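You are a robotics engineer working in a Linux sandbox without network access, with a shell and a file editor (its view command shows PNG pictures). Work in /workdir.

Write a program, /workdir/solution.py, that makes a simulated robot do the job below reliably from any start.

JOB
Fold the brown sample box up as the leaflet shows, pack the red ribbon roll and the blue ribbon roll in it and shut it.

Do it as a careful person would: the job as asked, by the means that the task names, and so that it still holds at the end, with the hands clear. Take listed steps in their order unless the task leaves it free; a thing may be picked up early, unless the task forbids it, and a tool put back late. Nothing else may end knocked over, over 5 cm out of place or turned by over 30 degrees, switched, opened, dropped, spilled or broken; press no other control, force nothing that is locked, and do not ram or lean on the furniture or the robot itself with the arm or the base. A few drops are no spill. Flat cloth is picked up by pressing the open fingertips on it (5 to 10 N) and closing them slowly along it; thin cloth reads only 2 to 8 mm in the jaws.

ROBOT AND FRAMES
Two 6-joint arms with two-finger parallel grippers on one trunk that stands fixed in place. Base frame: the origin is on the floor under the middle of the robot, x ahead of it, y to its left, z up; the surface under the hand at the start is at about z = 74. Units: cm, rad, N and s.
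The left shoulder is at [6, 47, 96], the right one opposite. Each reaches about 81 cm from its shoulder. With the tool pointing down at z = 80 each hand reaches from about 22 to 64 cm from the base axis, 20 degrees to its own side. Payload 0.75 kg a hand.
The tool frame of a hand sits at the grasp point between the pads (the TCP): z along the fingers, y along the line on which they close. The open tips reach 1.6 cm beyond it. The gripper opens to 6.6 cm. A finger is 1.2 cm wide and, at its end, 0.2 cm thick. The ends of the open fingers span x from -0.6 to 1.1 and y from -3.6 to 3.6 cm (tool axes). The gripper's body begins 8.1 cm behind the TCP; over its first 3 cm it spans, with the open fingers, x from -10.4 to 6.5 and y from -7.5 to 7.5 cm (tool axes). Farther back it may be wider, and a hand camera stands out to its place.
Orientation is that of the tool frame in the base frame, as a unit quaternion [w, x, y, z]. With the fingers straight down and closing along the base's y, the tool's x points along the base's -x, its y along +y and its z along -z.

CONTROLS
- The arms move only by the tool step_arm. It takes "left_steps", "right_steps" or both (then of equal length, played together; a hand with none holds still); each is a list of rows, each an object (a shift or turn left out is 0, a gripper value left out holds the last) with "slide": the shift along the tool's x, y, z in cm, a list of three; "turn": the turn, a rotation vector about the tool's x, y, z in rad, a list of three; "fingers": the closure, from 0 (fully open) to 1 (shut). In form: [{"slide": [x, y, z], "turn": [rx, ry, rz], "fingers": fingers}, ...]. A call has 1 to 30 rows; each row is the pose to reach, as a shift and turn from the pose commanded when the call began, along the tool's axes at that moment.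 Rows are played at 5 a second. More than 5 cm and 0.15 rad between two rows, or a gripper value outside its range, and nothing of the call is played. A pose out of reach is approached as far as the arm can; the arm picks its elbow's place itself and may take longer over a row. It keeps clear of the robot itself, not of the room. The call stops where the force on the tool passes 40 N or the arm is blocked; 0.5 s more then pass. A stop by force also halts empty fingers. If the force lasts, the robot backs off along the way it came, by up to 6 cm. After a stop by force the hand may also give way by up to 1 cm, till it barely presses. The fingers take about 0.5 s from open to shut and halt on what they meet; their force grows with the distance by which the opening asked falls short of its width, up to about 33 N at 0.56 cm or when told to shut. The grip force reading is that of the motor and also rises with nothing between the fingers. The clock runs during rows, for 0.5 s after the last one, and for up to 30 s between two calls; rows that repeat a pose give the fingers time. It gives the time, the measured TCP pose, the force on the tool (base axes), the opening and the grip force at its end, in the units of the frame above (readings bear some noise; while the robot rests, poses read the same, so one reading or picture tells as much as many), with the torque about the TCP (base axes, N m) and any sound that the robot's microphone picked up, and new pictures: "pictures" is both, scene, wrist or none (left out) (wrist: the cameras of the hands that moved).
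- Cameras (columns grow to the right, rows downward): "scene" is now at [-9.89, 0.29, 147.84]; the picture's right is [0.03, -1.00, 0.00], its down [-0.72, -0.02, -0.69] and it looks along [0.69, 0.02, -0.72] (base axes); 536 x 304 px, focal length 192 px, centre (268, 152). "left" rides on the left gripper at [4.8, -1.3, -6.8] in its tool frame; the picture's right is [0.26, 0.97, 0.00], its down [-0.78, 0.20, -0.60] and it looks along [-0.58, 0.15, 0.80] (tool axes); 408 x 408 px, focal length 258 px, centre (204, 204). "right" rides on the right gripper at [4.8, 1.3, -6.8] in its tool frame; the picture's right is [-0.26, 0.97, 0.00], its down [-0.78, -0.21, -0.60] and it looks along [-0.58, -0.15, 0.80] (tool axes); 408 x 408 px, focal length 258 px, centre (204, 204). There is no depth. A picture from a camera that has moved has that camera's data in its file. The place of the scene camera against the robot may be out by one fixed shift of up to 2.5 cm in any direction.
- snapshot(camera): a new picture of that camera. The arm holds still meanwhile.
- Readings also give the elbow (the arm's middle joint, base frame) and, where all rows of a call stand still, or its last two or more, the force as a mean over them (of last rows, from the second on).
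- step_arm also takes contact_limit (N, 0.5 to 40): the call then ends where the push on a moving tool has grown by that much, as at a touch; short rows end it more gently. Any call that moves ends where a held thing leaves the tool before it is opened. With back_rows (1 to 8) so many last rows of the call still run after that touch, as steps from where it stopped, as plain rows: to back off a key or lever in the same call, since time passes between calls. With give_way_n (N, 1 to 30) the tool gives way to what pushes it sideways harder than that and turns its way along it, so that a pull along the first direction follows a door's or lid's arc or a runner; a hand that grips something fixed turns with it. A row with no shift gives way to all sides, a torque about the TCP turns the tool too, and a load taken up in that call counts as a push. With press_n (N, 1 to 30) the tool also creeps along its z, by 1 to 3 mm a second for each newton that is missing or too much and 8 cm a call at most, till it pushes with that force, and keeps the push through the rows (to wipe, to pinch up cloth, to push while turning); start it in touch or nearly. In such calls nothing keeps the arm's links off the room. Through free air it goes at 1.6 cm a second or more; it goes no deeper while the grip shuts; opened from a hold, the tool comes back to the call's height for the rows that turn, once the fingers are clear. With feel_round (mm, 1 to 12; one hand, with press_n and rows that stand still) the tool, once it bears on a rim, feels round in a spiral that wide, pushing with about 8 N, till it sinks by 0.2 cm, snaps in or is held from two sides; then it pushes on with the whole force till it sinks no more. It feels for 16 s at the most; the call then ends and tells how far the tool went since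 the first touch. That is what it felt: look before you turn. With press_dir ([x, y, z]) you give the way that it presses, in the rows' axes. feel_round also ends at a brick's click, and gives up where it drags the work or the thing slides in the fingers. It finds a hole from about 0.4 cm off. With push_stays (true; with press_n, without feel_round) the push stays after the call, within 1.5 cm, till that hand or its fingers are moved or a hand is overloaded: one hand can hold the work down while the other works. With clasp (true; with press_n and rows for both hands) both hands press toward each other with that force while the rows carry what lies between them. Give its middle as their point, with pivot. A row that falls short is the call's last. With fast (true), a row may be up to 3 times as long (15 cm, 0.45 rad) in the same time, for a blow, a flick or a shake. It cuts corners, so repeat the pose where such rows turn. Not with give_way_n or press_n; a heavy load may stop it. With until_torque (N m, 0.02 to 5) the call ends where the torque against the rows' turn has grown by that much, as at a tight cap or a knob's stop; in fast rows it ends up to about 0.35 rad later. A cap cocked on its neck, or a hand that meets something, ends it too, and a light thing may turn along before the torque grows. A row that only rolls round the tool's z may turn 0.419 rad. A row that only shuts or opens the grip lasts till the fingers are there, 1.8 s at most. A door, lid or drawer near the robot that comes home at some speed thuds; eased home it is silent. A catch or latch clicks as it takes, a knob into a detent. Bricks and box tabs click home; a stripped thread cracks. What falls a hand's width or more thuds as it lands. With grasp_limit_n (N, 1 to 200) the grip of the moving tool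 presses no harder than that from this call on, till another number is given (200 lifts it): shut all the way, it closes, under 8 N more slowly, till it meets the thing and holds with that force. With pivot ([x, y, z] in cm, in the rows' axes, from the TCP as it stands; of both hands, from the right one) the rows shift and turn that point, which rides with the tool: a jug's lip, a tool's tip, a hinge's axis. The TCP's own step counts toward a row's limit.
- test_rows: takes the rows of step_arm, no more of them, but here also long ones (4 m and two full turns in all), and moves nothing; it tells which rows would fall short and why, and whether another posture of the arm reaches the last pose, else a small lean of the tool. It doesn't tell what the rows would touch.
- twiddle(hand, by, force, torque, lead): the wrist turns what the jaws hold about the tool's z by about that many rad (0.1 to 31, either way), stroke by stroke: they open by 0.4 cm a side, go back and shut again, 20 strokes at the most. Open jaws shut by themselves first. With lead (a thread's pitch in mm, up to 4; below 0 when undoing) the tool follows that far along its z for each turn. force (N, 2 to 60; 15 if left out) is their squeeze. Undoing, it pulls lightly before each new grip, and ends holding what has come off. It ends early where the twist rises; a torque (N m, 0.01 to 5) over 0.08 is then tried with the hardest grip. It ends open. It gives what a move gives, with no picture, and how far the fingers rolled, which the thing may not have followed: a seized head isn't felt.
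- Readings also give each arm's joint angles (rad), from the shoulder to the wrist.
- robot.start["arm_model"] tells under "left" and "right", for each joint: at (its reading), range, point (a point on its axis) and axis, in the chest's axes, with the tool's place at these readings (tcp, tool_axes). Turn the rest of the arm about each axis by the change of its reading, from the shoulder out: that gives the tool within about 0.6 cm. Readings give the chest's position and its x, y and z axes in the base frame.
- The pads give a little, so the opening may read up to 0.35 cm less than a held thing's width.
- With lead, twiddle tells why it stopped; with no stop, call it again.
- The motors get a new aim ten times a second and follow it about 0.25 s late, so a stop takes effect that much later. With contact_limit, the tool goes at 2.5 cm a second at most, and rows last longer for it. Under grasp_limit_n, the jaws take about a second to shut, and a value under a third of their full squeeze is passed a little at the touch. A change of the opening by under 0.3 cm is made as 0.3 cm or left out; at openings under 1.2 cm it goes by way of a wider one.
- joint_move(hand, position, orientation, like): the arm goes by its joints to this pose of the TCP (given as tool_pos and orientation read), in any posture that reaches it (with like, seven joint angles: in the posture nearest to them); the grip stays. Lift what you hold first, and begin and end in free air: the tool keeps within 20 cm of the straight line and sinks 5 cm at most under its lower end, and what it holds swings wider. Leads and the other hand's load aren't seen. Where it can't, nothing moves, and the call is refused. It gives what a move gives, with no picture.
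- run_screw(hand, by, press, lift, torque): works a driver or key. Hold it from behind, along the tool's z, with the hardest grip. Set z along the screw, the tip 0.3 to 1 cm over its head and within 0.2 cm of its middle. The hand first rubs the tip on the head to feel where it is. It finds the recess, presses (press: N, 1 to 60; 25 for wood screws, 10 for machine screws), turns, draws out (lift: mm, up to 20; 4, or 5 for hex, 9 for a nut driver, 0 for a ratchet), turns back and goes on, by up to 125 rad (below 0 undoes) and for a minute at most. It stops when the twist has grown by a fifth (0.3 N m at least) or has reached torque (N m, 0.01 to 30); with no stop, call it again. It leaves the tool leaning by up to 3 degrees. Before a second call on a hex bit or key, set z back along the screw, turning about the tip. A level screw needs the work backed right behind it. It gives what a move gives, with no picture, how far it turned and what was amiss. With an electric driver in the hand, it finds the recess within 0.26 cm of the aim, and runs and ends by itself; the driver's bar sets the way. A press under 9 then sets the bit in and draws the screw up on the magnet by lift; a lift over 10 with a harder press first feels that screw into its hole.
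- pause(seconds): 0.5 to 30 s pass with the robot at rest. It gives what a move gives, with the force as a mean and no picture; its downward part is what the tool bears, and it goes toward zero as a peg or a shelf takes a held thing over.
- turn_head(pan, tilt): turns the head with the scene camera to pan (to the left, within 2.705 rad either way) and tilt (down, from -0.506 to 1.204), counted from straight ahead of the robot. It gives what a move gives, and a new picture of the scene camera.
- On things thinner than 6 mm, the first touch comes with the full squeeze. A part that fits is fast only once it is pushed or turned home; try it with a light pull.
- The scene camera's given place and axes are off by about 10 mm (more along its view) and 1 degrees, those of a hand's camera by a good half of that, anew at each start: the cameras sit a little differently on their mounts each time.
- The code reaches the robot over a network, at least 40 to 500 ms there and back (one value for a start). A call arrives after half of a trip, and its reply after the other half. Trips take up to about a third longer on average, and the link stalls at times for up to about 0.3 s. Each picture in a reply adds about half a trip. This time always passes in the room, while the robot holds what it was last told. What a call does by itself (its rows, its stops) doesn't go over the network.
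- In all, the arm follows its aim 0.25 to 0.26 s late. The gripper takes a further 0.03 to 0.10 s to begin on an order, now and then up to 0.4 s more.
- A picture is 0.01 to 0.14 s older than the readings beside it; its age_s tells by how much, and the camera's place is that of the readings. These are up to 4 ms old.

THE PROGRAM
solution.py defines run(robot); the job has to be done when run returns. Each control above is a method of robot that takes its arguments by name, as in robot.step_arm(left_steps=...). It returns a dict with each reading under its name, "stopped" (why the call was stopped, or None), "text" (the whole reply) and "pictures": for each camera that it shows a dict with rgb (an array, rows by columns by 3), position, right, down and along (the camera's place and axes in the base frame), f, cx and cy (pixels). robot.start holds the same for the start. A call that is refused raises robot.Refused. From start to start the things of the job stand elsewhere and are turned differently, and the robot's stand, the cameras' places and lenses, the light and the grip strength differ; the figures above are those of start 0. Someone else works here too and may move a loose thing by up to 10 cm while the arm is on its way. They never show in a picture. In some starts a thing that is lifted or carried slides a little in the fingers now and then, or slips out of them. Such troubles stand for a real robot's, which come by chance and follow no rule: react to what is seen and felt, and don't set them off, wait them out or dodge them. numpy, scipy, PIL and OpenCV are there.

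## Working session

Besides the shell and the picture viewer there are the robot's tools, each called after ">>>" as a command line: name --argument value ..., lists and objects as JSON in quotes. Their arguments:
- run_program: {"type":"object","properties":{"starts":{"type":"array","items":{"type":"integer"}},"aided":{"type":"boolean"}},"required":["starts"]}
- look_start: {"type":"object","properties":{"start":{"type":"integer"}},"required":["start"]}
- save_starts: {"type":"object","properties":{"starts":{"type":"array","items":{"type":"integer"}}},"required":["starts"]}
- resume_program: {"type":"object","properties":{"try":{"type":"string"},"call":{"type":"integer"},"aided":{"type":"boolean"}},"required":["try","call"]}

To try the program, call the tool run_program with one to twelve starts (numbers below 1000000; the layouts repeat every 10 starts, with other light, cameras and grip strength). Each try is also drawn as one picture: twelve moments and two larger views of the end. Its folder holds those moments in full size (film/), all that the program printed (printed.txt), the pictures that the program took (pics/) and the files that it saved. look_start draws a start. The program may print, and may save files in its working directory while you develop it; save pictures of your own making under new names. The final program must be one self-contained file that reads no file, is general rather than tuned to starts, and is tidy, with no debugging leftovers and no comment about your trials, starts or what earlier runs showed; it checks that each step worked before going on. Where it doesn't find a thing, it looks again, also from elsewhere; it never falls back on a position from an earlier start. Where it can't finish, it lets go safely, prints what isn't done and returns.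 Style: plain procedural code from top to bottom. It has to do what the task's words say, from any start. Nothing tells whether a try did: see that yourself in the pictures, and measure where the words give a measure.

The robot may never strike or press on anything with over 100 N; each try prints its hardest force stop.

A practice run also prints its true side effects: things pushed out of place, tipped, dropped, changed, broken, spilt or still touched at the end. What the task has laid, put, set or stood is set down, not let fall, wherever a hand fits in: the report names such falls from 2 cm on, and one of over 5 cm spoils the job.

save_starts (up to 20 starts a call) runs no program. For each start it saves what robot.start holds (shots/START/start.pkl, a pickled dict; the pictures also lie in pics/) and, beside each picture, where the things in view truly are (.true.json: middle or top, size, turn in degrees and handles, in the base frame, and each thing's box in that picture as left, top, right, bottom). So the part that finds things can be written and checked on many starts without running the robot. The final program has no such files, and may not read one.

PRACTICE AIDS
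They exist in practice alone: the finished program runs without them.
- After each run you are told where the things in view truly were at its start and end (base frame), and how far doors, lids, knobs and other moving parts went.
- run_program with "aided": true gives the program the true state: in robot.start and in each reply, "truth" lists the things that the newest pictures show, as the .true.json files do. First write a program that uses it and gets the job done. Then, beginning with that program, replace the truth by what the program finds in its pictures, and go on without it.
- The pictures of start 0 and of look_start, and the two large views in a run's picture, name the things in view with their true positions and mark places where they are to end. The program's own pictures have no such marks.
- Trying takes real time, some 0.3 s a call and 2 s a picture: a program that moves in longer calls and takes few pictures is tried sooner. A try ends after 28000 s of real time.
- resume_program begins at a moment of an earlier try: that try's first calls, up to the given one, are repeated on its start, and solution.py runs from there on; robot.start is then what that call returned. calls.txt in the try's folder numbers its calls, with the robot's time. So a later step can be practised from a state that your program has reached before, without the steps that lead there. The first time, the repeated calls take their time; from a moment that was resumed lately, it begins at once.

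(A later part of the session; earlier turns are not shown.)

>>> run_program --starts '[200,201,202,203,204,205,206,207,208,209]'

```text
start 200: the program ran to its end; ended at 2275 s after 1268 calls; force stops 1, the hardest at 40 N; side effects: none; picture: runs/087_start200/film.png
truly, at the start (base frame, cm): brown sample box middle [32.7, -18.6, 74.1], turned 151.0 degrees; ribbon roll middle [52.2, 0.3, 74.9], turned -117.0 degrees; brown sample box inside top [32.6, -18.7, 74.3], turned 151.0 degrees; ribbon roll middle [56.9, -10.1, 74.9], turned -171.0 degrees; brown sample box right front ear middle [29.0, -4.3, 74.1], turned to -0.0 degrees (shut 90.0, open 0.0); brown sample box inner wall middle [40.5, -4.4, 74.1], turned to 0.0 degrees (shut 90.0, open 0.0); brown sample box wall top middle [39.2, -6.8, 74.1], turned to -0.0 degrees (shut 90.0, open 0.0); brown sample box front wall middle [37.8, -9.3, 74.1], turned to -0.0 degrees (shut 90.0, open 0.0); brown sample box right side middle [23.8, -13.7, 74.1], turned to -0.0 degrees (shut 90.0, open 0.0); brown sample box left back ear middle [36.4, -32.7, 74.1], turned to 0.0 degrees (shut 90.0, open 0.0); brown sample box left front ear middle [46.7, -14.1, 74.1], turned to -0.0 degrees (shut 90.0, open 0.0); brown sample box back wall middle [27.5, -27.9, 74.1], turned to -0.0 degrees (shut 90.0, open 0.0); brown sample box left lid wing middle [30.5, -41.4, 74.1], turned to 0.0 degrees (shut 90.0, open 0.0); brown sample box lid middle [22.7, -36.7, 74.1], turned to 0.0 degrees (shut 90.0, open 0.0); brown sample box left side middle [41.5, -23.5, 74.1], turned to -0.0 degrees (shut 90.0, open 0.0); brown sample box lid flap middle [18.0, -45.2, 74.1], turned to 0.0 degrees (shut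 90.0, open 0.0)
truly, at the end (base frame, cm): brown sample box back wall middle [37.0, -17.0, 76.6], turned to 87.4 degrees (shut 90.0, open 0.0); box leaflet middle [60.8, -47.5, 87.3], turned -147.0 degrees; brown sample box lid middle [36.8, -9.4, 79.1], turned to 92.3 degrees (shut 90.0, open 0.0); brown sample box right lid wing middle [29.8, -9.3, 77.2], turned to 96.1 degrees (shut 90.0, open 0.0); brown sample box right side middle [29.1, -9.0, 76.6], turned to 89.6 degrees (shut 90.0, open 0.0); brown sample box left side middle [44.4, -8.4, 76.6], turned to 89.6 degrees (shut 90.0, open 0.0); brown sample box wall top middle [36.5, -0.8, 79.0], turned to 92.2 degrees (shut 90.0, open 0.0); brown sample box front wall middle [36.5, -0.5, 76.6], turned to 89.4 degrees (shut 90.0, open 0.0); brown sample box inner wall middle [36.5, -1.2, 76.6], turned to 87.3 degrees (shut 90.0, open 0.0); brown sample box lid flap middle [36.5, -1.7, 77.1], turned to 87.0 degrees (shut 90.0, open 0.0)
truly, parts that move: brown sample box right front ear turns from 90 (shut) to 0 (open) degrees: -0 at the start, -28.3 to 165 on the way, 89.6 at the end; brown sample box inner wall turns from 90 (shut) to 0 (open) degrees: 0 at the start, -0.4 to 122.7 on the way, 87.3 at the end; brown sample box wall top turns from 90 (shut) to 0 (open) degrees: -0 at the start, -3.3 to 93.9 on the way, 92.2 at the end; brown sample box front wall turns from 90 (shut) to 0 (open) degrees: -0 at the start, -0.4 to 92.1 on the way, 89.4 at the end; brown sample box right side turns from 90 (shut) to 0 (open) degrees: -0 at the start, -0 to 147.1 on the way, 89.6 at the end; brown sample box left back ear turns from 90 (shut) to 0 (open) degrees: 0 at the start, -11.8 to 152.7 on the way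, 89.6 at the end; brown sample box left front ear turns from 90 (shut) to 0 (open) degrees: -0 at the start, -11.8 to 161.1 on the way, 89.6 at the end; brown sample box back wall turns from 90 (shut) to 0 (open) degrees: -0 at the start, -1.3 to 90.5 on the way, 87.4 at the end
The box is folded, packed and shut.

start 201: the program ran to its end; ended at 1943 s after 1138 calls; force stops 3, the hardest at 40 N; side effects: none; picture: runs/087_start201/film.png
truly, at the start (base frame, cm): brown sample box middle [45.9, 3.9, 74.1], turned -178.0 degrees; ribbon roll middle [35.3, 30.0, 74.9], turned -91.0 degrees; brown sample box inside top [45.9, 3.8, 74.3], turned -178.0 degrees; ribbon roll middle [47.2, 32.2, 74.9], turned -73.0 degrees; brown sample box inner wall middle [45.3, 20.1, 74.1], turned to 0.0 degrees (shut 90.0, open 0.0); brown sample box right front ear middle [35.4, 14.3, 74.1], turned to -0.0 degrees (shut 90.0, open 0.0); brown sample box front wall middle [45.5, 14.6, 74.1], turned to -0.0 degrees (shut 90.0, open 0.0); brown sample box lid flap middle [47.2, -26.4, 74.1], turned to 0.0 degrees (shut 90.0, open 0.0); brown sample box left front ear middle [55.6, 15.1, 74.1], turned to -0.0 degrees (shut 90.0, open 0.0)
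truly, at the end (base frame, cm): brown sample box wall top middle [38.2, 6.8, 79.1], turned to 88.5 degrees (shut 90.0, open 0.0); brown sample box front wall middle [38.1, 7.1, 76.6], turned to 89.4 degrees (shut 90.0, open 0.0); brown sample box inner wall middle [38.3, 6.4, 76.6], turned to 91.3 degrees (shut 90.0, open 0.0); brown sample box lid flap middle [38.3, 6.0, 77.1], turned to 86.4 degrees (shut 90.0, open 0.0); brown sample box back wall middle [40.8, -9.1, 76.6], turned to 87.4 degrees (shut 90.0, open 0.0); brown sample box lid middle [39.6, -1.7, 79.0], turned to 92.5 degrees (shut 90.0, open 0.0); brown sample box right lid wing middle [32.6, -2.5, 77.2], turned to 95.5 degrees (shut 90.0, open 0.0); brown sample box right side middle [31.9, -2.2, 76.6], turned to 89.2 degrees (shut 90.0, open 0.0); brown sample box left side middle [47.1, 0.3, 76.6], turned to 89.2 degrees (shut 90.0, open 0.0)
truly, parts that move: brown sample box inner wall turns from 90 (shut) to 0 (open) degrees: 0 at the start, -0.2 to 123.5 on the way, 91.3 at the end; brown sample box right front ear turns from 90 (shut) to 0 (open) degrees: -0 at the start, -25.1 to 166.5 on the way, 89.6 at the end; brown sample box front wall turns from 90 (shut) to 0 (open) degrees: -0 at the start, -0.9 to 91.3 on the way, 89.4 at the end; brown sample box lid flap turns from 90 (shut) to 0 (open) degrees: 0 at the start, 0 to 137.6 on the way, 86.4 at the end; brown sample box left front ear turns from 90 (shut) to 0 (open) degrees: -0 at the start, -17.4 to 163.4 on the way, 89.6 at the end; brown sample box wall top turns from 90 (shut) to 0 (open) degrees: -0 at the start, -3.5 to 93.9 on the way, 88.5 at the end; brown sample box right lid wing turns from 90 (shut) to 0 (open) degrees: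 0 at the start, 0 to 169.6 on the way, 95.5 at the end; brown sample box lid turns from 90 (shut) to 0 (open) degrees: 0 at the start, -0.4 to 92.5 on the way, 92.5 at the end
The box is folded, packed and shut.

start 202: the program ran to its end; ended at 2097 s after 1290 calls; force stops 3, the hardest at 40 N; side effects: none; picture: runs/087_start202/film.png
truly, at the start (base frame, cm): brown sample box middle [46.4, 2.5, 74.1], turned 176.0 degrees; ribbon roll middle [32.7, 29.4, 74.9], turned -111.0 degrees; brown sample box inside top [46.4, 2.3, 74.3], turned 176.0 degrees; ribbon roll middle [57.8, 28.4, 74.9], turned -101.0 degrees; brown sample box right side middle [36.3, 3.3, 74.1], turned to -0.0 degrees (shut 90.0, open 0.0); brown sample box right back ear middle [35.5, -7.3, 74.1], turned to 0.0 degrees (shut 90.0, open 0.0); brown sample box right front ear middle [37.2, 14.0, 74.1], turned to -0.0 degrees (shut 90.0, open 0.0); brown sample box right lid wing middle [35.7, -17.8, 74.1], turned to 0.0 degrees (shut 90.0, open 0.0); brown sample box back wall middle [45.6, -8.1, 74.1], turned to -0.0 degrees (shut 90.0, open 0.0); brown sample box front wall middle [47.2, 13.1, 74.1], turned to -0.0 degrees (shut 90.0, open 0.0); brown sample box lid middle [44.8, -18.2, 74.1], turned to 0.0 degrees (shut 90.0, open 0.0); brown sample box inner wall middle [47.6, 18.6, 74.1], turned to 0.0 degrees (shut 90.0, open 0.0); brown sample box wall top middle [47.4, 15.9, 74.1], turned to -0.0 degrees (shut 90.0, open 0.0); brown sample box left side middle [56.5, 1.7, 74.1], turned to -0.0 degrees (shut 90.0, open 0.0); brown sample box left back ear middle [55.7, -8.8, 74.1], turned to 0.0 degrees (shut 90.0, open 0.0); brown sample box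 lid flap middle [44.1, -27.8, 74.1], turned to 0.0 degrees (shut 90.0, open 0.0)
truly, at the end (base frame, cm): brown sample box middle [40.4, -0.6, 74.1], turned 179.0 degrees; brown sample box wall top middle [40.5, 7.3, 79.1], turned to 88.8 degrees (shut 90.0, open 0.0); brown sample box right front ear middle [35.8, 7.3, 76.6], turned to 89.6 degrees (shut 90.0, open 0.0); brown sample box front wall middle [40.5, 7.6, 76.6], turned to 89.5 degrees (shut 90.0, open 0.0); brown sample box inner wall middle [40.5, 6.9, 76.6], turned to 91.3 degrees (shut 90.0, open 0.0); brown sample box lid flap middle [40.5, 6.5, 77.1], turned to 86.2 degrees (shut 90.0, open 0.0); brown sample box right back ear middle [35.4, -8.4, 76.6], turned to 89.4 degrees (shut 90.0, open 0.0); brown sample box back wall middle [40.3, -8.9, 76.6], turned to 87.4 degrees (shut 90.0, open 0.0); brown sample box right side middle [32.7, -0.5, 76.6], turned to 89.2 degrees (shut 90.0, open 0.0); brown sample box lid middle [40.4, -1.3, 79.1], turned to 92.5 degrees (shut 90.0, open 0.0); brown sample box left side middle [48.1, -0.7, 76.6], turned to 89.2 degrees (shut 90.0, open 0.0)
truly, parts that move: brown sample box right side turns from 90 (shut) to 0 (open) degrees: -0 at the start, -0 to 142.4 on the way, 89.2 at the end; brown sample box right back ear turns from 90 (shut) to 0 (open) degrees: 0 at the start, -17.1 to 152.2 on the way, 89.4 at the end; brown sample box right front ear turns from 90 (shut) to 0 (open) degrees: -0 at the start, -17.2 to 167.2 on the way, 89.6 at the end; brown sample box right lid wing turns from 90 (shut) to 0 (open) degrees: 0 at the start, 0 to 169.4 on the way, 95.7 at the end; brown sample box back wall turns from 90 (shut) to 0 (open) degrees: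 -0 at the start, -1.7 to 90.5 on the way, 87.4 at the end; brown sample box front wall turns from 90 (shut) to 0 (open) degrees: -0 at the start, -0.2 to 92.3 on the way, 89.5 at the end; brown sample box lid turns from 90 (shut) to 0 (open) degrees: 0 at the start, -0.8 to 92.5 on the way, 92.5 at the end; brown sample box inner wall turns from 90 (shut) to 0 (open) degrees: 0 at the start, -0.1 to 121.9 on the way, 91.3 at the end
The box is folded, packed and shut.

start 203: the program ran to its end; ended at 1926 s after 1236 calls; force stops 1, the hardest at 40 N; side effects: none; picture: runs/087_start203/film.png
truly, at the start (base frame, cm): brown sample box middle [41.5, 4.2, 74.1], turned 144.0 degrees; ribbon roll middle [35.3, 28.0, 74.9], turned -72.0 degrees; brown sample box inside top [41.4, 4.0, 74.3], turned 144.0 degrees; ribbon roll middle [50.6, 28.4, 74.9], turned -91.0 degrees; brown sample box right back ear middle [27.1, 1.6, 74.1], turned to 0.0 degrees (shut 90.0, open 0.0); brown sample box back wall middle [35.2, -4.4, 74.1], turned to -0.0 degrees (shut 90.0, open 0.0); brown sample box right lid wing middle [21.7, -7.5, 74.1], turned to 0.0 degrees (shut 90.0, open 0.0); brown sample box right side middle [33.3, 10.1, 74.1], turned to -0.0 degrees (shut 90.0, open 0.0); brown sample box lid middle [29.3, -12.6, 74.1], turned to 0.0 degrees (shut 90.0, open 0.0); brown sample box left back ear middle [43.4, -10.3, 74.1], turned to 0.0 degrees (shut 90.0, open 0.0); brown sample box left lid wing middle [36.4, -18.2, 74.1], turned to 0.0 degrees (shut 90.0, open 0.0); brown sample box lid flap middle [23.6, -20.4, 74.1], turned to 0.0 degrees (shut 90.0, open 0.0); brown sample box left side middle [49.7, -1.8, 74.1], turned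 to -0.0 degrees (shut 90.0, open 0.0); brown sample box right front ear middle [39.7, 18.8, 74.1], turned to -0.0 degrees (shut 90.0, open 0.0); brown sample box front wall middle [47.8, 12.8, 74.1], turned to -0.0 degrees (shut 90.0, open 0.0); brown sample box wall top middle [49.4, 15.0, 74.1], turned to -0.0 degrees (shut 90.0, open 0.0)
truly, at the end (base frame, cm): brown sample box middle [40.3, -3.9, 74.1], turned 180.0 degrees; brown sample box wall top middle [40.3, 4.0, 79.1], turned to 87.9 degrees (shut 90.0, open 0.0); brown sample box right back ear middle [35.3, -11.7, 76.6], turned to 89.4 degrees (shut 90.0, open 0.0); brown sample box right front ear middle [35.5, 4.0, 76.6], turned to 89.6 degrees (shut 90.0, open 0.0); brown sample box back wall middle [40.3, -12.1, 76.6], turned to 87.7 degrees (shut 90.0, open 0.0); brown sample box front wall middle [40.3, 4.3, 76.6], turned to 89.4 degrees (shut 90.0, open 0.0); brown sample box inner wall middle [40.3, 3.6, 76.7], turned to 91.4 degrees (shut 90.0, open 0.0); brown sample box lid flap middle [40.3, 3.2, 76.9], turned to 86.6 degrees (shut 90.0, open 0.0); brown sample box lid middle [40.3, -4.6, 79.0], turned to 93.0 degrees (shut 90.0, open 0.0); brown sample box right lid wing middle [33.2, -4.3, 77.1], turned to 94.9 degrees (shut 90.0, open 0.0); brown sample box right side middle [32.6, -3.9, 76.6], turned to 89.3 degrees (shut 90.0, open 0.0); brown sample box left side middle [48.0, -3.9, 76.6], turned to 89.3 degrees (shut 90.0, open 0.0)
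truly, parts that move: brown sample box right back ear turns from 90 (shut) to 0 (open) degrees: 0 at the start, -28.2 to 154.8 on the way, 89.4 at the end; brown sample box back wall turns from 90 (shut) to 0 (open) degrees: -0 at the start, -0.7 to 90.5 on the way, 87.7 at the end; brown sample box right lid wing turns from 90 (shut) to 0 (open) degrees: 0 at the start, 0 to 168.8 on the way, 94.9 at the end; brown sample box right side turns from 90 (shut) to 0 (open) degrees: -0 at the start, -0 to 147.2 on the way, 89.3 at the end; brown sample box lid turns from 90 (shut) to 0 (open) degrees: 0 at the start, -0.4 to 93 on the way, 93 at the end; brown sample box left back ear turns from 90 (shut) to 0 (open) degrees: 0 at the start, -8.4 to 151.9 on the way, 89.8 at the end; brown sample box left lid wing turns from 90 (shut) to 0 (open) degrees: 0 at the start, 0 to 166.8 on the way, 94.2 at the end; brown sample box lid flap turns from 90 (shut) to 0 (open) degrees: 0 at the start, 0 to 136.5 on the way, 86.6 at the end
The box is folded, packed and shut.

start 204: the program ran to its end; ended at 2276 s after 1105 calls; force stops 2, the hardest at 40 N; side effects: none; picture: runs/087_start204/film.png
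truly, at the start (base frame, cm): brown sample box middle [43.5, 1.9, 74.1], turned -166.0 degrees; ribbon roll middle [35.5, 33.8, 74.9], turned -105.0 degrees; brown sample box inside top [43.5, 1.7, 74.3], turned -166.0 degrees; ribbon roll middle [50.9, 31.0, 74.9], turned -119.0 degrees; brown sample box inner wall middle [39.4, 17.5, 74.1], turned to 0.0 degrees (shut 90.0, open 0.0); brown sample box right side middle [33.7, -0.7, 74.1], turned to -0.0 degrees (shut 90.0, open 0.0); brown sample box wall top middle [40.1, 14.9, 74.1], turned to -0.0 degrees (shut 90.0, open 0.0); brown sample box right back ear middle [36.3, -10.9, 74.1], turned to 0.0 degrees (shut 90.0, open 0.0); brown sample box front wall middle [40.8, 12.2, 74.1], turned to -0.0 degrees (shut 90.0, open 0.0); brown sample box right front ear middle [31.0, 9.8, 74.1], turned to -0.0 degrees (shut 90.0, open 0.0); brown sample box left front ear middle [50.6, 14.8, 74.1], turned to -0.0 degrees (shut 90.0, open 0.0); brown sample box back wall middle [46.1, -8.4, 74.1], turned to -0.0 degrees (shut 90.0, open 0.0); brown sample box right lid wing middle [39.9, -20.8, 74.1], turned to 0.0 degrees (shut 90.0, open 0.0); brown sample box lid middle [48.6, -18.2, 74.1], turned to 0.0 degrees (shut 90.0, open 0.0); brown sample box left side middle [53.3, 4.4, 74.1], turned to -0.0 degrees (shut 90.0, open 0.0); brown sample box left back ear middle [55.9, -5.9, 74.1], turned to 0.0 degrees (shut 90.0, open 0.0)
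truly, at the end (base frame, cm): brown sample box middle [40.5, -0.3, 74.1], turned -180.0 degrees; brown sample box wall top middle [40.5, 7.6, 79.1], turned to 88.5 degrees (shut 90.0, open 0.0); brown sample box right front ear middle [35.7, 7.6, 76.6], turned to 89.6 degrees (shut 90.0, open 0.0); brown sample box front wall middle [40.5, 7.9, 76.6], turned to 89.4 degrees (shut 90.0, open 0.0); brown sample box inner wall middle [40.5, 7.3, 76.6], turned to 91.4 degrees (shut 90.0, open 0.0); brown sample box lid flap middle [40.5, 6.8, 77.0], turned to 86.2 degrees (shut 90.0, open 0.0); brown sample box right back ear middle [35.6, -8.1, 76.6], turned to 89.4 degrees (shut 90.0, open 0.0); brown sample box back wall middle [40.5, -8.5, 76.6], turned to 87.5 degrees (shut 90.0, open 0.0); brown sample box right side middle [32.8, -0.3, 76.6], turned to 89.2 degrees (shut 90.0, open 0.0); brown sample box lid middle [40.5, -1.0, 79.0], turned to 92.6 degrees (shut 90.0, open 0.0); brown sample box left side middle [48.2, -0.2, 76.6], turned to 89.2 degrees (shut 90.0, open 0.0)
truly, parts that move: brown sample box inner wall turns from 90 (shut) to 0 (open) degrees: 0 at the start, 0 to 121.9 on the way, 91.4 at the end; brown sample box right side turns from 90 (shut) to 0 (open) degrees: -0 at the start, -0 to 141.3 on the way, 89.2 at the end; brown sample box wall top turns from 90 (shut) to 0 (open) degrees: -0 at the start, -4.9 to 93.9 on the way, 88.5 at the end; brown sample box right back ear turns from 90 (shut) to 0 (open) degrees: 0 at the start, -14 to 151.5 on the way, 89.4 at the end; brown sample box front wall turns from 90 (shut) to 0 (open) degrees: -0 at the start, -3.1 to 91.2 on the way, 89.4 at the end; brown sample box right front ear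 turns from 90 (shut) to 0 (open) degrees: -0 at the start, -14 to 168.3 on the way, 89.6 at the end; brown sample box left front ear turns from 90 (shut) to 0 (open) degrees: -0 at the start, -7 to 162.7 on the way, 89.6 at the end; brown sample box back wall turns from 90 (shut) to 0 (open) degrees: -0 at the start, -1.3 to 90.5 on the way, 87.5 at the end
The box is folded, packed and shut.

start 205: the program ran to its end; ended at 2102 s after 1249 calls; force stops 7, the hardest at 40 N; side effects: none; picture: runs/087_start205/film.png
truly, at the start (base frame, cm): brown sample box middle [46.3, -1.5, 74.1], turned -168.0 degrees; ribbon roll middle [42.6, 33.1, 74.9], turned -101.0 degrees; brown sample box inside top [46.4, -1.6, 74.3], turned -168.0 degrees; ribbon roll middle [51.7, 28.6, 74.9], turned -58.0 degrees; brown sample box right side middle [36.4, -3.6, 74.1], turned to -0.0 degrees (shut 90.0, open 0.0); brown sample box right back ear middle [38.7, -13.9, 74.1], turned to 0.0 degrees (shut 90.0, open 0.0); brown sample box back wall middle [48.6, -11.9, 74.1], turned to -0.0 degrees (shut 90.0, open 0.0); brown sample box right front ear middle [34.2, 6.9, 74.1], turned to -0.0 degrees (shut 90.0, open 0.0); brown sample box right lid wing middle [41.9, -24.0, 74.1], turned to 0.0 degrees (shut 90.0, open 0.0); brown sample box front wall middle [44.1, 8.9, 74.1], turned to -0.0 degrees (shut 90.0, open 0.0); brown sample box lid middle [50.7, -21.7, 74.1], turned to 0.0 degrees (shut 90.0, open 0.0); brown sample box wall top middle [43.5, 11.6, 74.1], turned to -0.0 degrees (shut 90.0, open 0.0); brown sample box left side middle [56.2, 0.7, 74.1], turned to -0.0 degrees (shut 90.0, open 0.0); brown sample box left back ear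 middle [58.4, -9.7, 74.1], turned to 0.0 degrees (shut 90.0, open 0.0); brown sample box inner wall middle [42.9, 14.3, 74.1], turned to 0.0 degrees (shut 90.0, open 0.0); brown sample box left lid wing middle [59.6, -20.1, 74.1], turned to 0.0 degrees (shut 90.0, open 0.0)
truly, at the end (base frame, cm): brown sample box wall top middle [38.0, 7.4, 79.1], turned to 88.7 degrees (shut 90.0, open 0.0); brown sample box front wall middle [37.9, 7.7, 76.6], turned to 89.5 degrees (shut 90.0, open 0.0); brown sample box inner wall middle [38.0, 7.1, 76.6], turned to 91.4 degrees (shut 90.0, open 0.0); brown sample box lid flap middle [38.1, 6.6, 77.1], turned to 86.3 degrees (shut 90.0, open 0.0); brown sample box back wall middle [41.0, -8.4, 76.6], turned to 87.4 degrees (shut 90.0, open 0.0); brown sample box lid middle [39.6, -1.0, 79.1], turned to 92.4 degrees (shut 90.0, open 0.0); brown sample box right lid wing middle [32.5, -2.0, 77.2], turned to 93.8 degrees (shut 90.0, open 0.0); brown sample box right side middle [31.9, -1.7, 76.6], turned to 89.2 degrees (shut 90.0, open 0.0); brown sample box left side middle [47.0, 1.1, 76.6], turned to 89.2 degrees (shut 90.0, open 0.0)
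truly, parts that move: brown sample box right side turns from 90 (shut) to 0 (open) degrees: -0 at the start, -0 to 144.6 on the way, 89.2 at the end; brown sample box right back ear turns from 90 (shut) to 0 (open) degrees: 0 at the start, -22.9 to 153.8 on the way, 89.4 at the end; brown sample box back wall turns from 90 (shut) to 0 (open) degrees: -0 at the start, -0.8 to 90.5 on the way, 87.4 at the end; brown sample box right front ear turns from 90 (shut) to 0 (open) degrees: -0 at the start, -22.9 to 164.9 on the way, 89.6 at the end; brown sample box right lid wing turns from 90 (shut) to 0 (open) degrees: 0 at the start, 0 to 166.4 on the way, 93.8 at the end; brown sample box front wall turns from 90 (shut) to 0 (open) degrees: -0 at the start, -0.7 to 92.3 on the way, 89.5 at the end; brown sample box lid turns from 90 (shut) to 0 (open) degrees: 0 at the start, -0.5 to 92.5 on the way, 92.4 at the end; brown sample box wall top turns from 90 (shut) to 0 (open) degrees: -0 at the start, -3.3 to 93.8 on the way, 88.7 at the end
The box is folded, packed and shut.

start 206: the program ran to its end; ended at 2187 s after 1223 calls; force stops 2, the hardest at 40 N; side effects: none; picture: runs/087_start206/film.png
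truly, at the start (base frame, cm): brown sample box middle [41.6, -20.1, 74.1], turned 130.0 degrees; ribbon roll middle [46.8, 2.8, 74.9], turned -171.0 degrees; brown sample box inside top [41.5, -20.2, 74.3], turned 130.0 degrees; ribbon roll middle [61.0, -5.5, 74.9], turned -121.0 degrees; brown sample box right front ear middle [43.2, -5.4, 74.1], turned to -0.0 degrees (shut 90.0, open 0.0); brown sample box back wall middle [33.5, -27.0, 74.1], turned to -0.0 degrees (shut 90.0, open 0.0); brown sample box right side middle [35.0, -12.4, 74.1], turned to -0.0 degrees (shut 90.0, open 0.0); brown sample box right back ear middle [27.0, -19.2, 74.1], turned to 0.0 degrees (shut 90.0, open 0.0); brown sample box left back ear middle [40.1, -34.6, 74.1], turned to 0.0 degrees (shut 90.0, open 0.0); brown sample box left side middle [48.1, -27.8, 74.1], turned to -0.0 degrees (shut 90.0, open 0.0); brown sample box lid middle [25.8, -33.5, 74.1], turned to 0.0 degrees (shut 90.0, open 0.0); brown sample box right lid wing middle [19.7, -26.8, 74.1], turned to 0.0 degrees (shut 90.0, open 0.0); brown sample box wall top middle [51.8, -11.4, 74.1], turned to -0.0 degrees (shut 90.0, open 0.0); brown sample box front wall middle [49.7, -13.2, 74.1], turned to -0.0 degrees (shut 90.0, open 0.0); brown sample box inner wall middle [53.9, -9.6, 74.1], turned to 0.0 degrees (shut 90.0, open 0.0); brown sample box left lid wing middle [31.5, -40.6, 74.1], turned to 0.0 degrees (shut 90.0, open 0.0)
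truly, at the end (base frame, cm): brown sample box back wall middle [37.4, -17.9, 76.6], turned to 87.5 degrees (shut 90.0, open 0.0); box leaflet middle [61.7, -45.5, 87.3], turned -145.0 degrees; brown sample box lid middle [37.4, -10.3, 78.9], turned to 93.4 degrees (shut 90.0, open 0.0); brown sample box right lid wing middle [30.4, -10.1, 77.0], turned to 95.2 degrees (shut 90.0, open 0.0); brown sample box right side middle [29.7, -9.7, 76.6], turned to 89.5 degrees (shut 90.0, open 0.0); brown sample box left side middle [45.1, -9.6, 76.6], turned to 89.5 degrees (shut 90.0, open 0.0); brown sample box wall top middle [37.3, -1.8, 79.0], turned to 91.3 degrees (shut 90.0, open 0.0); brown sample box front wall middle [37.3, -1.4, 76.6], turned to 89.4 degrees (shut 90.0, open 0.0); brown sample box inner wall middle [37.3, -2.2, 76.6], turned to 87.9 degrees (shut 90.0, open 0.0)
truly, parts that move: brown sample box right front ear turns from 90 (shut) to 0 (open) degrees: -0 at the start, -18.8 to 167.2 on the way, 89.6 at the end; brown sample box back wall turns from 90 (shut) to 0 (open) degrees: -0 at the start, -0.8 to 90.5 on the way, 87.5 at the end; brown sample box right side turns from 90 (shut) to 0 (open) degrees: -0 at the start, -0 to 143.1 on the way, 89.5 at the end; brown sample box right back ear turns from 90 (shut) to 0 (open) degrees: 0 at the start, -18.8 to 153.4 on the way, 89.8 at the end; brown sample box left back ear turns from 90 (shut) to 0 (open) degrees: 0 at the start, -12.4 to 150.3 on the way, 89.8 at the end; brown sample box left side turns from 90 (shut) to 0 (open) degrees: -0 at the start, -0 to 140.6 on the way, 89.5 at the end; brown sample box lid turns from 90 (shut) to 0 (open) degrees: 0 at the start, -0.5 to 93.4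 on the way, 93.4 at the end; brown sample box right lid wing turns from 90 (shut) to 0 (open) degrees: 0 at the start, 0 to 167.7 on the way, 95.2 at the end
The box is folded, packed and shut.

start 207: the program ran to its end; ended at 1894 s after 1270 calls; force stops 1, the hardest at 40 N; side effects: none; picture: runs/087_start207/film.png
truly, at the start (base frame, cm): brown sample box middle [44.5, -2.0, 74.1], turned -150.0 degrees; ribbon roll middle [39.6, 32.3, 74.9], turned -113.0 degrees; brown sample box inside top [44.6, -2.2, 74.3], turned -150.0 degrees; ribbon roll middle [56.7, 32.9, 74.9], turned -120.0 degrees; brown sample box right front ear middle [30.4, 2.2, 74.1], turned to -0.0 degrees (shut 90.0, open 0.0); brown sample box right side middle [35.8, -7.1, 74.1], turned to -0.0 degrees (shut 90.0, open 0.0); brown sample box front wall middle [39.2, 7.2, 74.1], turned to -0.0 degrees (shut 90.0, open 0.0); brown sample box wall top middle [37.8, 9.6, 74.1], turned to -0.0 degrees (shut 90.0, open 0.0); brown sample box inner wall middle [36.4, 12.0, 74.1], turned to 0.0 degrees (shut 90.0, open 0.0); brown sample box right back ear middle [41.1, -16.2, 74.1], turned to 0.0 degrees (shut 90.0, open 0.0); brown sample box left front ear middle [47.9, 12.4, 74.1], turned to -0.0 degrees (shut 90.0, open 0.0); brown sample box back wall middle [49.9, -11.2, 74.1], turned to -0.0 degrees (shut 90.0, open 0.0); brown sample box left side middle [53.3, 3.1, 74.1], turned to -0.0 degrees (shut 90.0, open 0.0); brown sample box right lid wing middle [47.3, -24.8, 74.1], turned to 0.0 degrees (shut 90.0, open 0.0); brown sample box left back ear middle [58.6, -6.1, 74.1], turned to 0.0 degrees (shut 90.0, open 0.0); brown sample box lid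 middle [55.0, -19.9, 74.1], turned to 0.0 degrees (shut 90.0, open 0.0)
truly, at the end (base frame, cm): brown sample box middle [40.7, -0.6, 74.1], turned -180.0 degrees; brown sample box wall top middle [40.6, 7.2, 79.1], turned to 88.6 degrees (shut 90.0, open 0.0); brown sample box right front ear middle [35.9, 7.2, 76.6], turned to 89.6 degrees (shut 90.0, open 0.0); brown sample box front wall middle [40.6, 7.5, 76.6], turned to 89.5 degrees (shut 90.0, open 0.0); brown sample box inner wall middle [40.6, 6.9, 76.6], turned to 91.8 degrees (shut 90.0, open 0.0); brown sample box right back ear middle [35.8, -8.5, 76.6], turned to 89.6 degrees (shut 90.0, open 0.0); brown sample box back wall middle [40.7, -8.8, 76.6], turned to 89.5 degrees (shut 90.0, open 0.0); brown sample box right lid wing middle [33.5, -0.9, 77.1], turned to 92.2 degrees (shut 90.0, open 0.0); brown sample box right side middle [33.0, -0.7, 76.6], turned to 89.2 degrees (shut 90.0, open 0.0); brown sample box lid middle [40.7, -1.2, 79.0], turned to 91.1 degrees (shut 90.0, open 0.0); brown sample box left side middle [48.3, -0.6, 76.6], turned to 89.2 degrees (shut 90.0, open 0.0)
truly, parts that move: brown sample box right front ear turns from 90 (shut) to 0 (open) degrees: -0 at the start, -13.8 to 161.9 on the way, 89.6 at the end; brown sample box right side turns from 90 (shut) to 0 (open) degrees: -0 at the start, -0 to 141.2 on the way, 89.2 at the end; brown sample box front wall turns from 90 (shut) to 0 (open) degrees: -0 at the start, -3 to 93.8 on the way, 89.5 at the end; brown sample box wall top turns from 90 (shut) to 0 (open) degrees: -0 at the start, -4.7 to 90.1 on the way, 88.6 at the end; brown sample box inner wall turns from 90 (shut) to 0 (open) degrees: 0 at the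 start, -0.2 to 123.2 on the way, 91.8 at the end; brown sample box right back ear turns from 90 (shut) to 0 (open) degrees: 0 at the start, -13.7 to 154.4 on the way, 89.6 at the end; brown sample box left front ear turns from 90 (shut) to 0 (open) degrees: -0 at the start, -13.1 to 159.8 on the way, 89.6 at the end; brown sample box back wall turns from 90 (shut) to 0 (open) degrees: -0 at the start, -1.3 to 90.5 on the way, 89.5 at the end
The box is folded, packed and shut.

start 208: the program ran to its end; ended at 1850 s after 1180 calls; force stops 2, the hardest at 40 N; side effects: none; picture: runs/087_start208/film.png
truly, at the start (base frame, cm): brown sample box middle [41.0, 6.5, 74.1], turned 152.0 degrees; ribbon roll middle [36.6, 31.9, 74.9], turned -87.0 degrees; brown sample box inside top [41.0, 6.4, 74.3], turned 152.0 degrees; ribbon roll middle [45.5, 30.8, 74.9], turned -114.0 degrees; brown sample box back wall middle [36.1, -2.9, 74.1], turned to -0.0 degrees (shut 90.0, open 0.0); brown sample box right back ear middle [27.2, 1.9, 74.1], turned to 0.0 degrees (shut 90.0, open 0.0); brown sample box right front ear middle [37.1, 20.7, 74.1], turned to -0.0 degrees (shut 90.0, open 0.0); brown sample box lid middle [31.4, -11.8, 74.1], turned to 0.0 degrees (shut 90.0, open 0.0); brown sample box left back ear middle [45.0, -7.5, 74.1], turned to 0.0 degrees (shut 90.0, open 0.0); brown sample box right lid wing middle [23.2, -7.8, 74.1], turned to 0.0 degrees (shut 90.0, open 0.0); brown sample box right side middle [32.1, 11.2, 74.1], turned to -0.0 degrees (shut 90.0, open 0.0); brown sample box left lid wing middle [39.2, -16.3, 74.1], turned to 0.0 degrees (shut 90.0, open 0.0); brown sample box left side middle [50.0, 1.8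, 74.1], turned to -0.0 degrees (shut 90.0, open 0.0); brown sample box inner wall middle [48.6, 20.8, 74.1], turned to 0.0 degrees (shut 90.0, open 0.0); brown sample box wall top middle [47.3, 18.4, 74.1], turned to -0.0 degrees (shut 90.0, open 0.0); brown sample box front wall middle [46.0, 15.9, 74.1], turned to -0.0 degrees (shut 90.0, open 0.0)
truly, at the end (base frame, cm): brown sample box wall top middle [38.8, 7.1, 79.1], turned to 88.0 degrees (shut 90.0, open 0.0); brown sample box front wall middle [38.7, 7.4, 76.6], turned to 89.4 degrees (shut 90.0, open 0.0); brown sample box inner wall middle [38.8, 6.7, 76.7], turned to 91.6 degrees (shut 90.0, open 0.0); brown sample box lid flap middle [38.9, 6.3, 77.0], turned to 86.5 degrees (shut 90.0, open 0.0); brown sample box back wall middle [41.2, -8.9, 76.6], turned to 87.4 degrees (shut 90.0, open 0.0); brown sample box lid middle [40.0, -1.4, 79.0], turned to 92.7 degrees (shut 90.0, open 0.0); brown sample box right lid wing middle [33.0, -2.2, 77.1], turned to 94.0 degrees (shut 90.0, open 0.0); brown sample box right side middle [32.3, -1.9, 76.6], turned to 89.2 degrees (shut 90.0, open 0.0); brown sample box left side middle [47.5, 0.4, 76.6], turned to 89.2 degrees (shut 90.0, open 0.0)
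truly, parts that move: brown sample box back wall turns from 90 (shut) to 0 (open) degrees: -0 at the start, -0.9 to 90.5 on the way, 87.4 at the end; brown sample box right back ear turns from 90 (shut) to 0 (open) degrees: 0 at the start, -25.4 to 153.2 on the way, 89.6 at the end; brown sample box right front ear turns from 90 (shut) to 0 (open) degrees: -0 at the start, -25.5 to 165.5 on the way, 89.6 at the end; brown sample box lid turns from 90 (shut) to 0 (open) degrees: 0 at the start, -0.6 to 92.7 on the way, 92.7 at the end; brown sample box left back ear turns from 90 (shut) to 0 (open) degrees: 0 at the start, -11.2 to 152.4 on the way, 89.6 at the end; brown sample box right lid wing turns from 90 (shut) to 0 (open) degrees: 0 at the start, 0 to 168.8 on the way, 94 at the end; brown sample box right side turns from 90 (shut) to 0 (open) degrees: -0 at the start, -0 to 145.7 on the way, 89.2 at the end; brown sample box left lid wing turns from 90 (shut) to 0 (open) degrees: 0 at the start, 0 to 168.6 on the way, 94 at the end
The box is folded, packed and shut.

start 209: the program ran to its end; ended at 1903 s after 1216 calls; force stops 1, the hardest at 40 N; side effects: none; picture: runs/087_start209/film.png
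truly, at the start (base frame, cm): brown sample box middle [39.8, 1.6, 74.1], turned 152.0 degrees; ribbon roll middle [46.2, 28.6, 74.9], turned -93.0 degrees; brown sample box inside top [39.7, 1.5, 74.3], turned 152.0 degrees; ribbon roll middle [58.6, 27.8, 74.9], turned -54.0 degrees; brown sample box back wall middle [34.7, -7.7, 74.1], turned to -0.0 degrees (shut 90.0, open 0.0); brown sample box right back ear middle [25.9, -2.8, 74.1], turned to 0.0 degrees (shut 90.0, open 0.0); brown sample box left back ear middle [43.6, -12.5, 74.1], turned to 0.0 degrees (shut 90.0, open 0.0); brown sample box lid middle [29.9, -16.6, 74.1], turned to 0.0 degrees (shut 90.0, open 0.0); brown sample box right side middle [30.9, 6.5, 74.1], turned to -0.0 degrees (shut 90.0, open 0.0); brown sample box right lid wing middle [21.8, -12.5, 74.1], turned to 0.0 degrees (shut 90.0, open 0.0); brown sample box left side middle [48.7, -3.2, 74.1], turned to -0.0 degrees (shut 90.0, open 0.0); brown sample box left lid wing middle [37.7, -21.2, 74.1], turned to 0.0 degrees (shut 90.0, open 0.0); brown sample box front wall middle [44.9, 11.0, 74.1], turned to -0.0 degrees (shut 90.0, open 0.0); brown sample box lid flap middle [25.3, -25.1, 74.1], turned to 0.0 degrees (shut 90.0, open 0.0); brown sample box right front ear middle [36.0, 15.9, 74.1], turned to -0.0 degrees (shut 90.0, open 0.0); brown sample box wall top middle [46.2, 13.4, 74.1], turned to -0.0 degrees (shut 90.0, open 0.0)
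truly, at the end (base frame, cm): brown sample box wall top middle [38.8, 7.2, 79.1], turned to 88.9 degrees (shut 90.0, open 0.0); brown sample box front wall middle [38.8, 7.5, 76.6], turned to 89.4 degrees (shut 90.0, open 0.0); brown sample box inner wall middle [38.9, 6.9, 76.6], turned to 91.0 degrees (shut 90.0, open 0.0); brown sample box lid flap middle [39.0, 6.4, 77.0], turned to 86.1 degrees (shut 90.0, open 0.0); brown sample box back wall middle [41.5, -8.7, 76.6], turned to 87.5 degrees (shut 90.0, open 0.0); brown sample box lid middle [40.2, -1.2, 79.0], turned to 92.9 degrees (shut 90.0, open 0.0); brown sample box right lid wing middle [33.2, -2.1, 77.1], turned to 94.3 degrees (shut 90.0, open 0.0); brown sample box right side middle [32.5, -1.8, 76.6], turned to 89.3 degrees (shut 90.0, open 0.0); brown sample box left side middle [47.7, 0.7, 76.6], turned to 89.3 degrees (shut 90.0, open 0.0)
truly, parts that move: brown sample box back wall turns from 90 (shut) to 0 (open) degrees: -0 at the start, -1.3 to 90.5 on the way, 87.5 at the end; brown sample box right back ear turns from 90 (shut) to 0 (open) degrees: 0 at the start, -21 to 153.1 on the way, 89.4 at the end; brown sample box left back ear turns from 90 (shut) to 0 (open) degrees: 0 at the start, -23.1 to 155.2 on the way, 89.4 at the end; brown sample box lid turns from 90 (shut) to 0 (open) degrees: 0 at the start, -0.8 to 92.9 on the way, 92.9 at the end; brown sample box right side turns from 90 (shut) to 0 (open) degrees: -0 at the start, -0 to 143.9 on the way, 89.3 at the end; brown sample box right lid wing turns from 90 (shut) to 0 (open) degrees: 0 at the start, 0 to 167.7 on the way, 94.3 at the end; brown sample box left side turns from 90 (shut) to 0 (open) degrees: -0 at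 the start, -0 to 144.8 on the way, 89.3 at the end; brown sample box left lid wing turns from 90 (shut) to 0 (open) degrees: 0 at the start, 0 to 169.4 on the way, 94.8 at the end
The box is folded, packed and shut.
```

View /workdir/runs/087_start200/film.png

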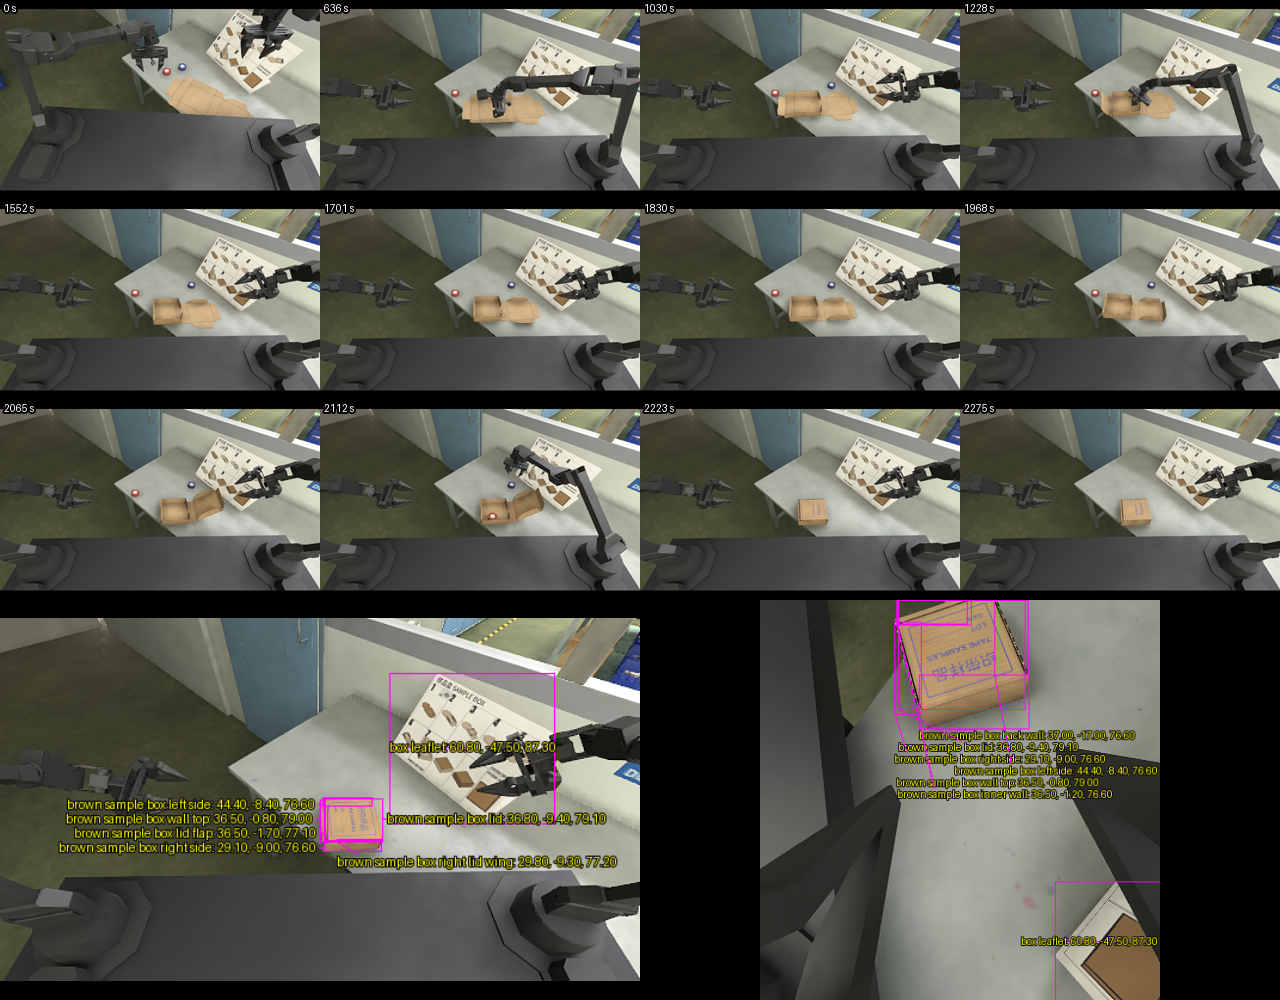

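```bash
cd /workdir; ls runs/087_start200 runs/087_start200/film; ls runs/087_start200/pics | tail -12; ls runs/087_start200/pics | wc -l; tail -5 runs/087_start200/calls.txt | cut -c1-200; for d in runs/087_*; do echo $d $(cat $d/printed.txt); done
```

```text
runs/087_start200:
calls.txt
film
film.png
pics
printed.txt
solution.py

runs/087_start200/film:
00_0s.png
01_636s.png
02_1030s.png
03_1228s.png
04_1552s.png
05_1701s.png
06_1830s.png
07_1968s.png
08_2065s.png
09_2112s.png
10_2223s.png
11_2275s.png
974_left.json
974_left.png
975_right.json
975_right.png
977_scene.json
977_scene.png
997_scene.json
997_scene.png
998_left.json
998_left.png
999_right.json
999_right.png
490
1264 2271.3 s step_arm
1265 2272.6 s pause
1266 2273.0 s snapshot
1267 2273.6 s snapshot
1268 2274.2 s snapshot
runs/087_start200 The box is folded, packed and shut.
runs/087_start201 The box is folded, packed and shut.
runs/087_start202 The box is folded, packed and shut.
runs/087_start203 The box is folded, packed and shut.
runs/087_start204 The box is folded, packed and shut.
runs/087_start205 The box is folded, packed and shut.
runs/087_start206 The box is folded, packed and shut.
runs/087_start207 The box is folded, packed and shut.
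runs/087_start208 The box is folded, packed and shut.
runs/087_start209 The box is folded, packed and shut.
```

```bash
cd /workdir && cat > chk.py <<'E'
import sys,glob,os,re,numpy as np,cv2
run=sys.argv[1]
rows=[]
for d in sorted(glob.glob('runs/%s_*'%run)):
    pics=sorted(glob.glob(d+'/pics/*_scene.png'),key=lambda p:int(os.path.basename(p).split('_')[0]))
    # last scene picture in which a saturated red and a blue patch show near the middle
    sel=None
    for p in pics[::-1][:30]:
        im=cv2.imread(p).astype(float)+4
        c=im[130:225,200:340]
        b,g,r=np.log(c).transpose(2,0,1)
        red=((r-np.maximum(g,b)>.55)&(np.abs(g-b)<.25)&(c[...,2]>70)).sum()
        if red>10: sel=p;break
    sel=sel or pics[-1]
    def crop(p,t):
        im=cv2.imread(p)[105:235,170:390]
        im=cv2.resize(im,None,fx=1.5,fy=1.5,interpolation=cv2.INTER_CUBIC)
        cv2.putText(im,t,(3,14),0,.5,(0,255,255),1);return im
    rows.append(np.hstack([crop(sel,d[-3:]+' '+os.path.basename(sel)),crop(pics[-1],os.path.basename(pics[-1]))]))
if len(rows)%2: rows.append(0*rows[0])
cv2.imwrite('v/chk_%s.png'%run,np.vstack([np.hstack(rows[k:k+2]) for k in range(0,len(rows),2)]))
E
python chk.py 087
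```

```text
(no output)
```

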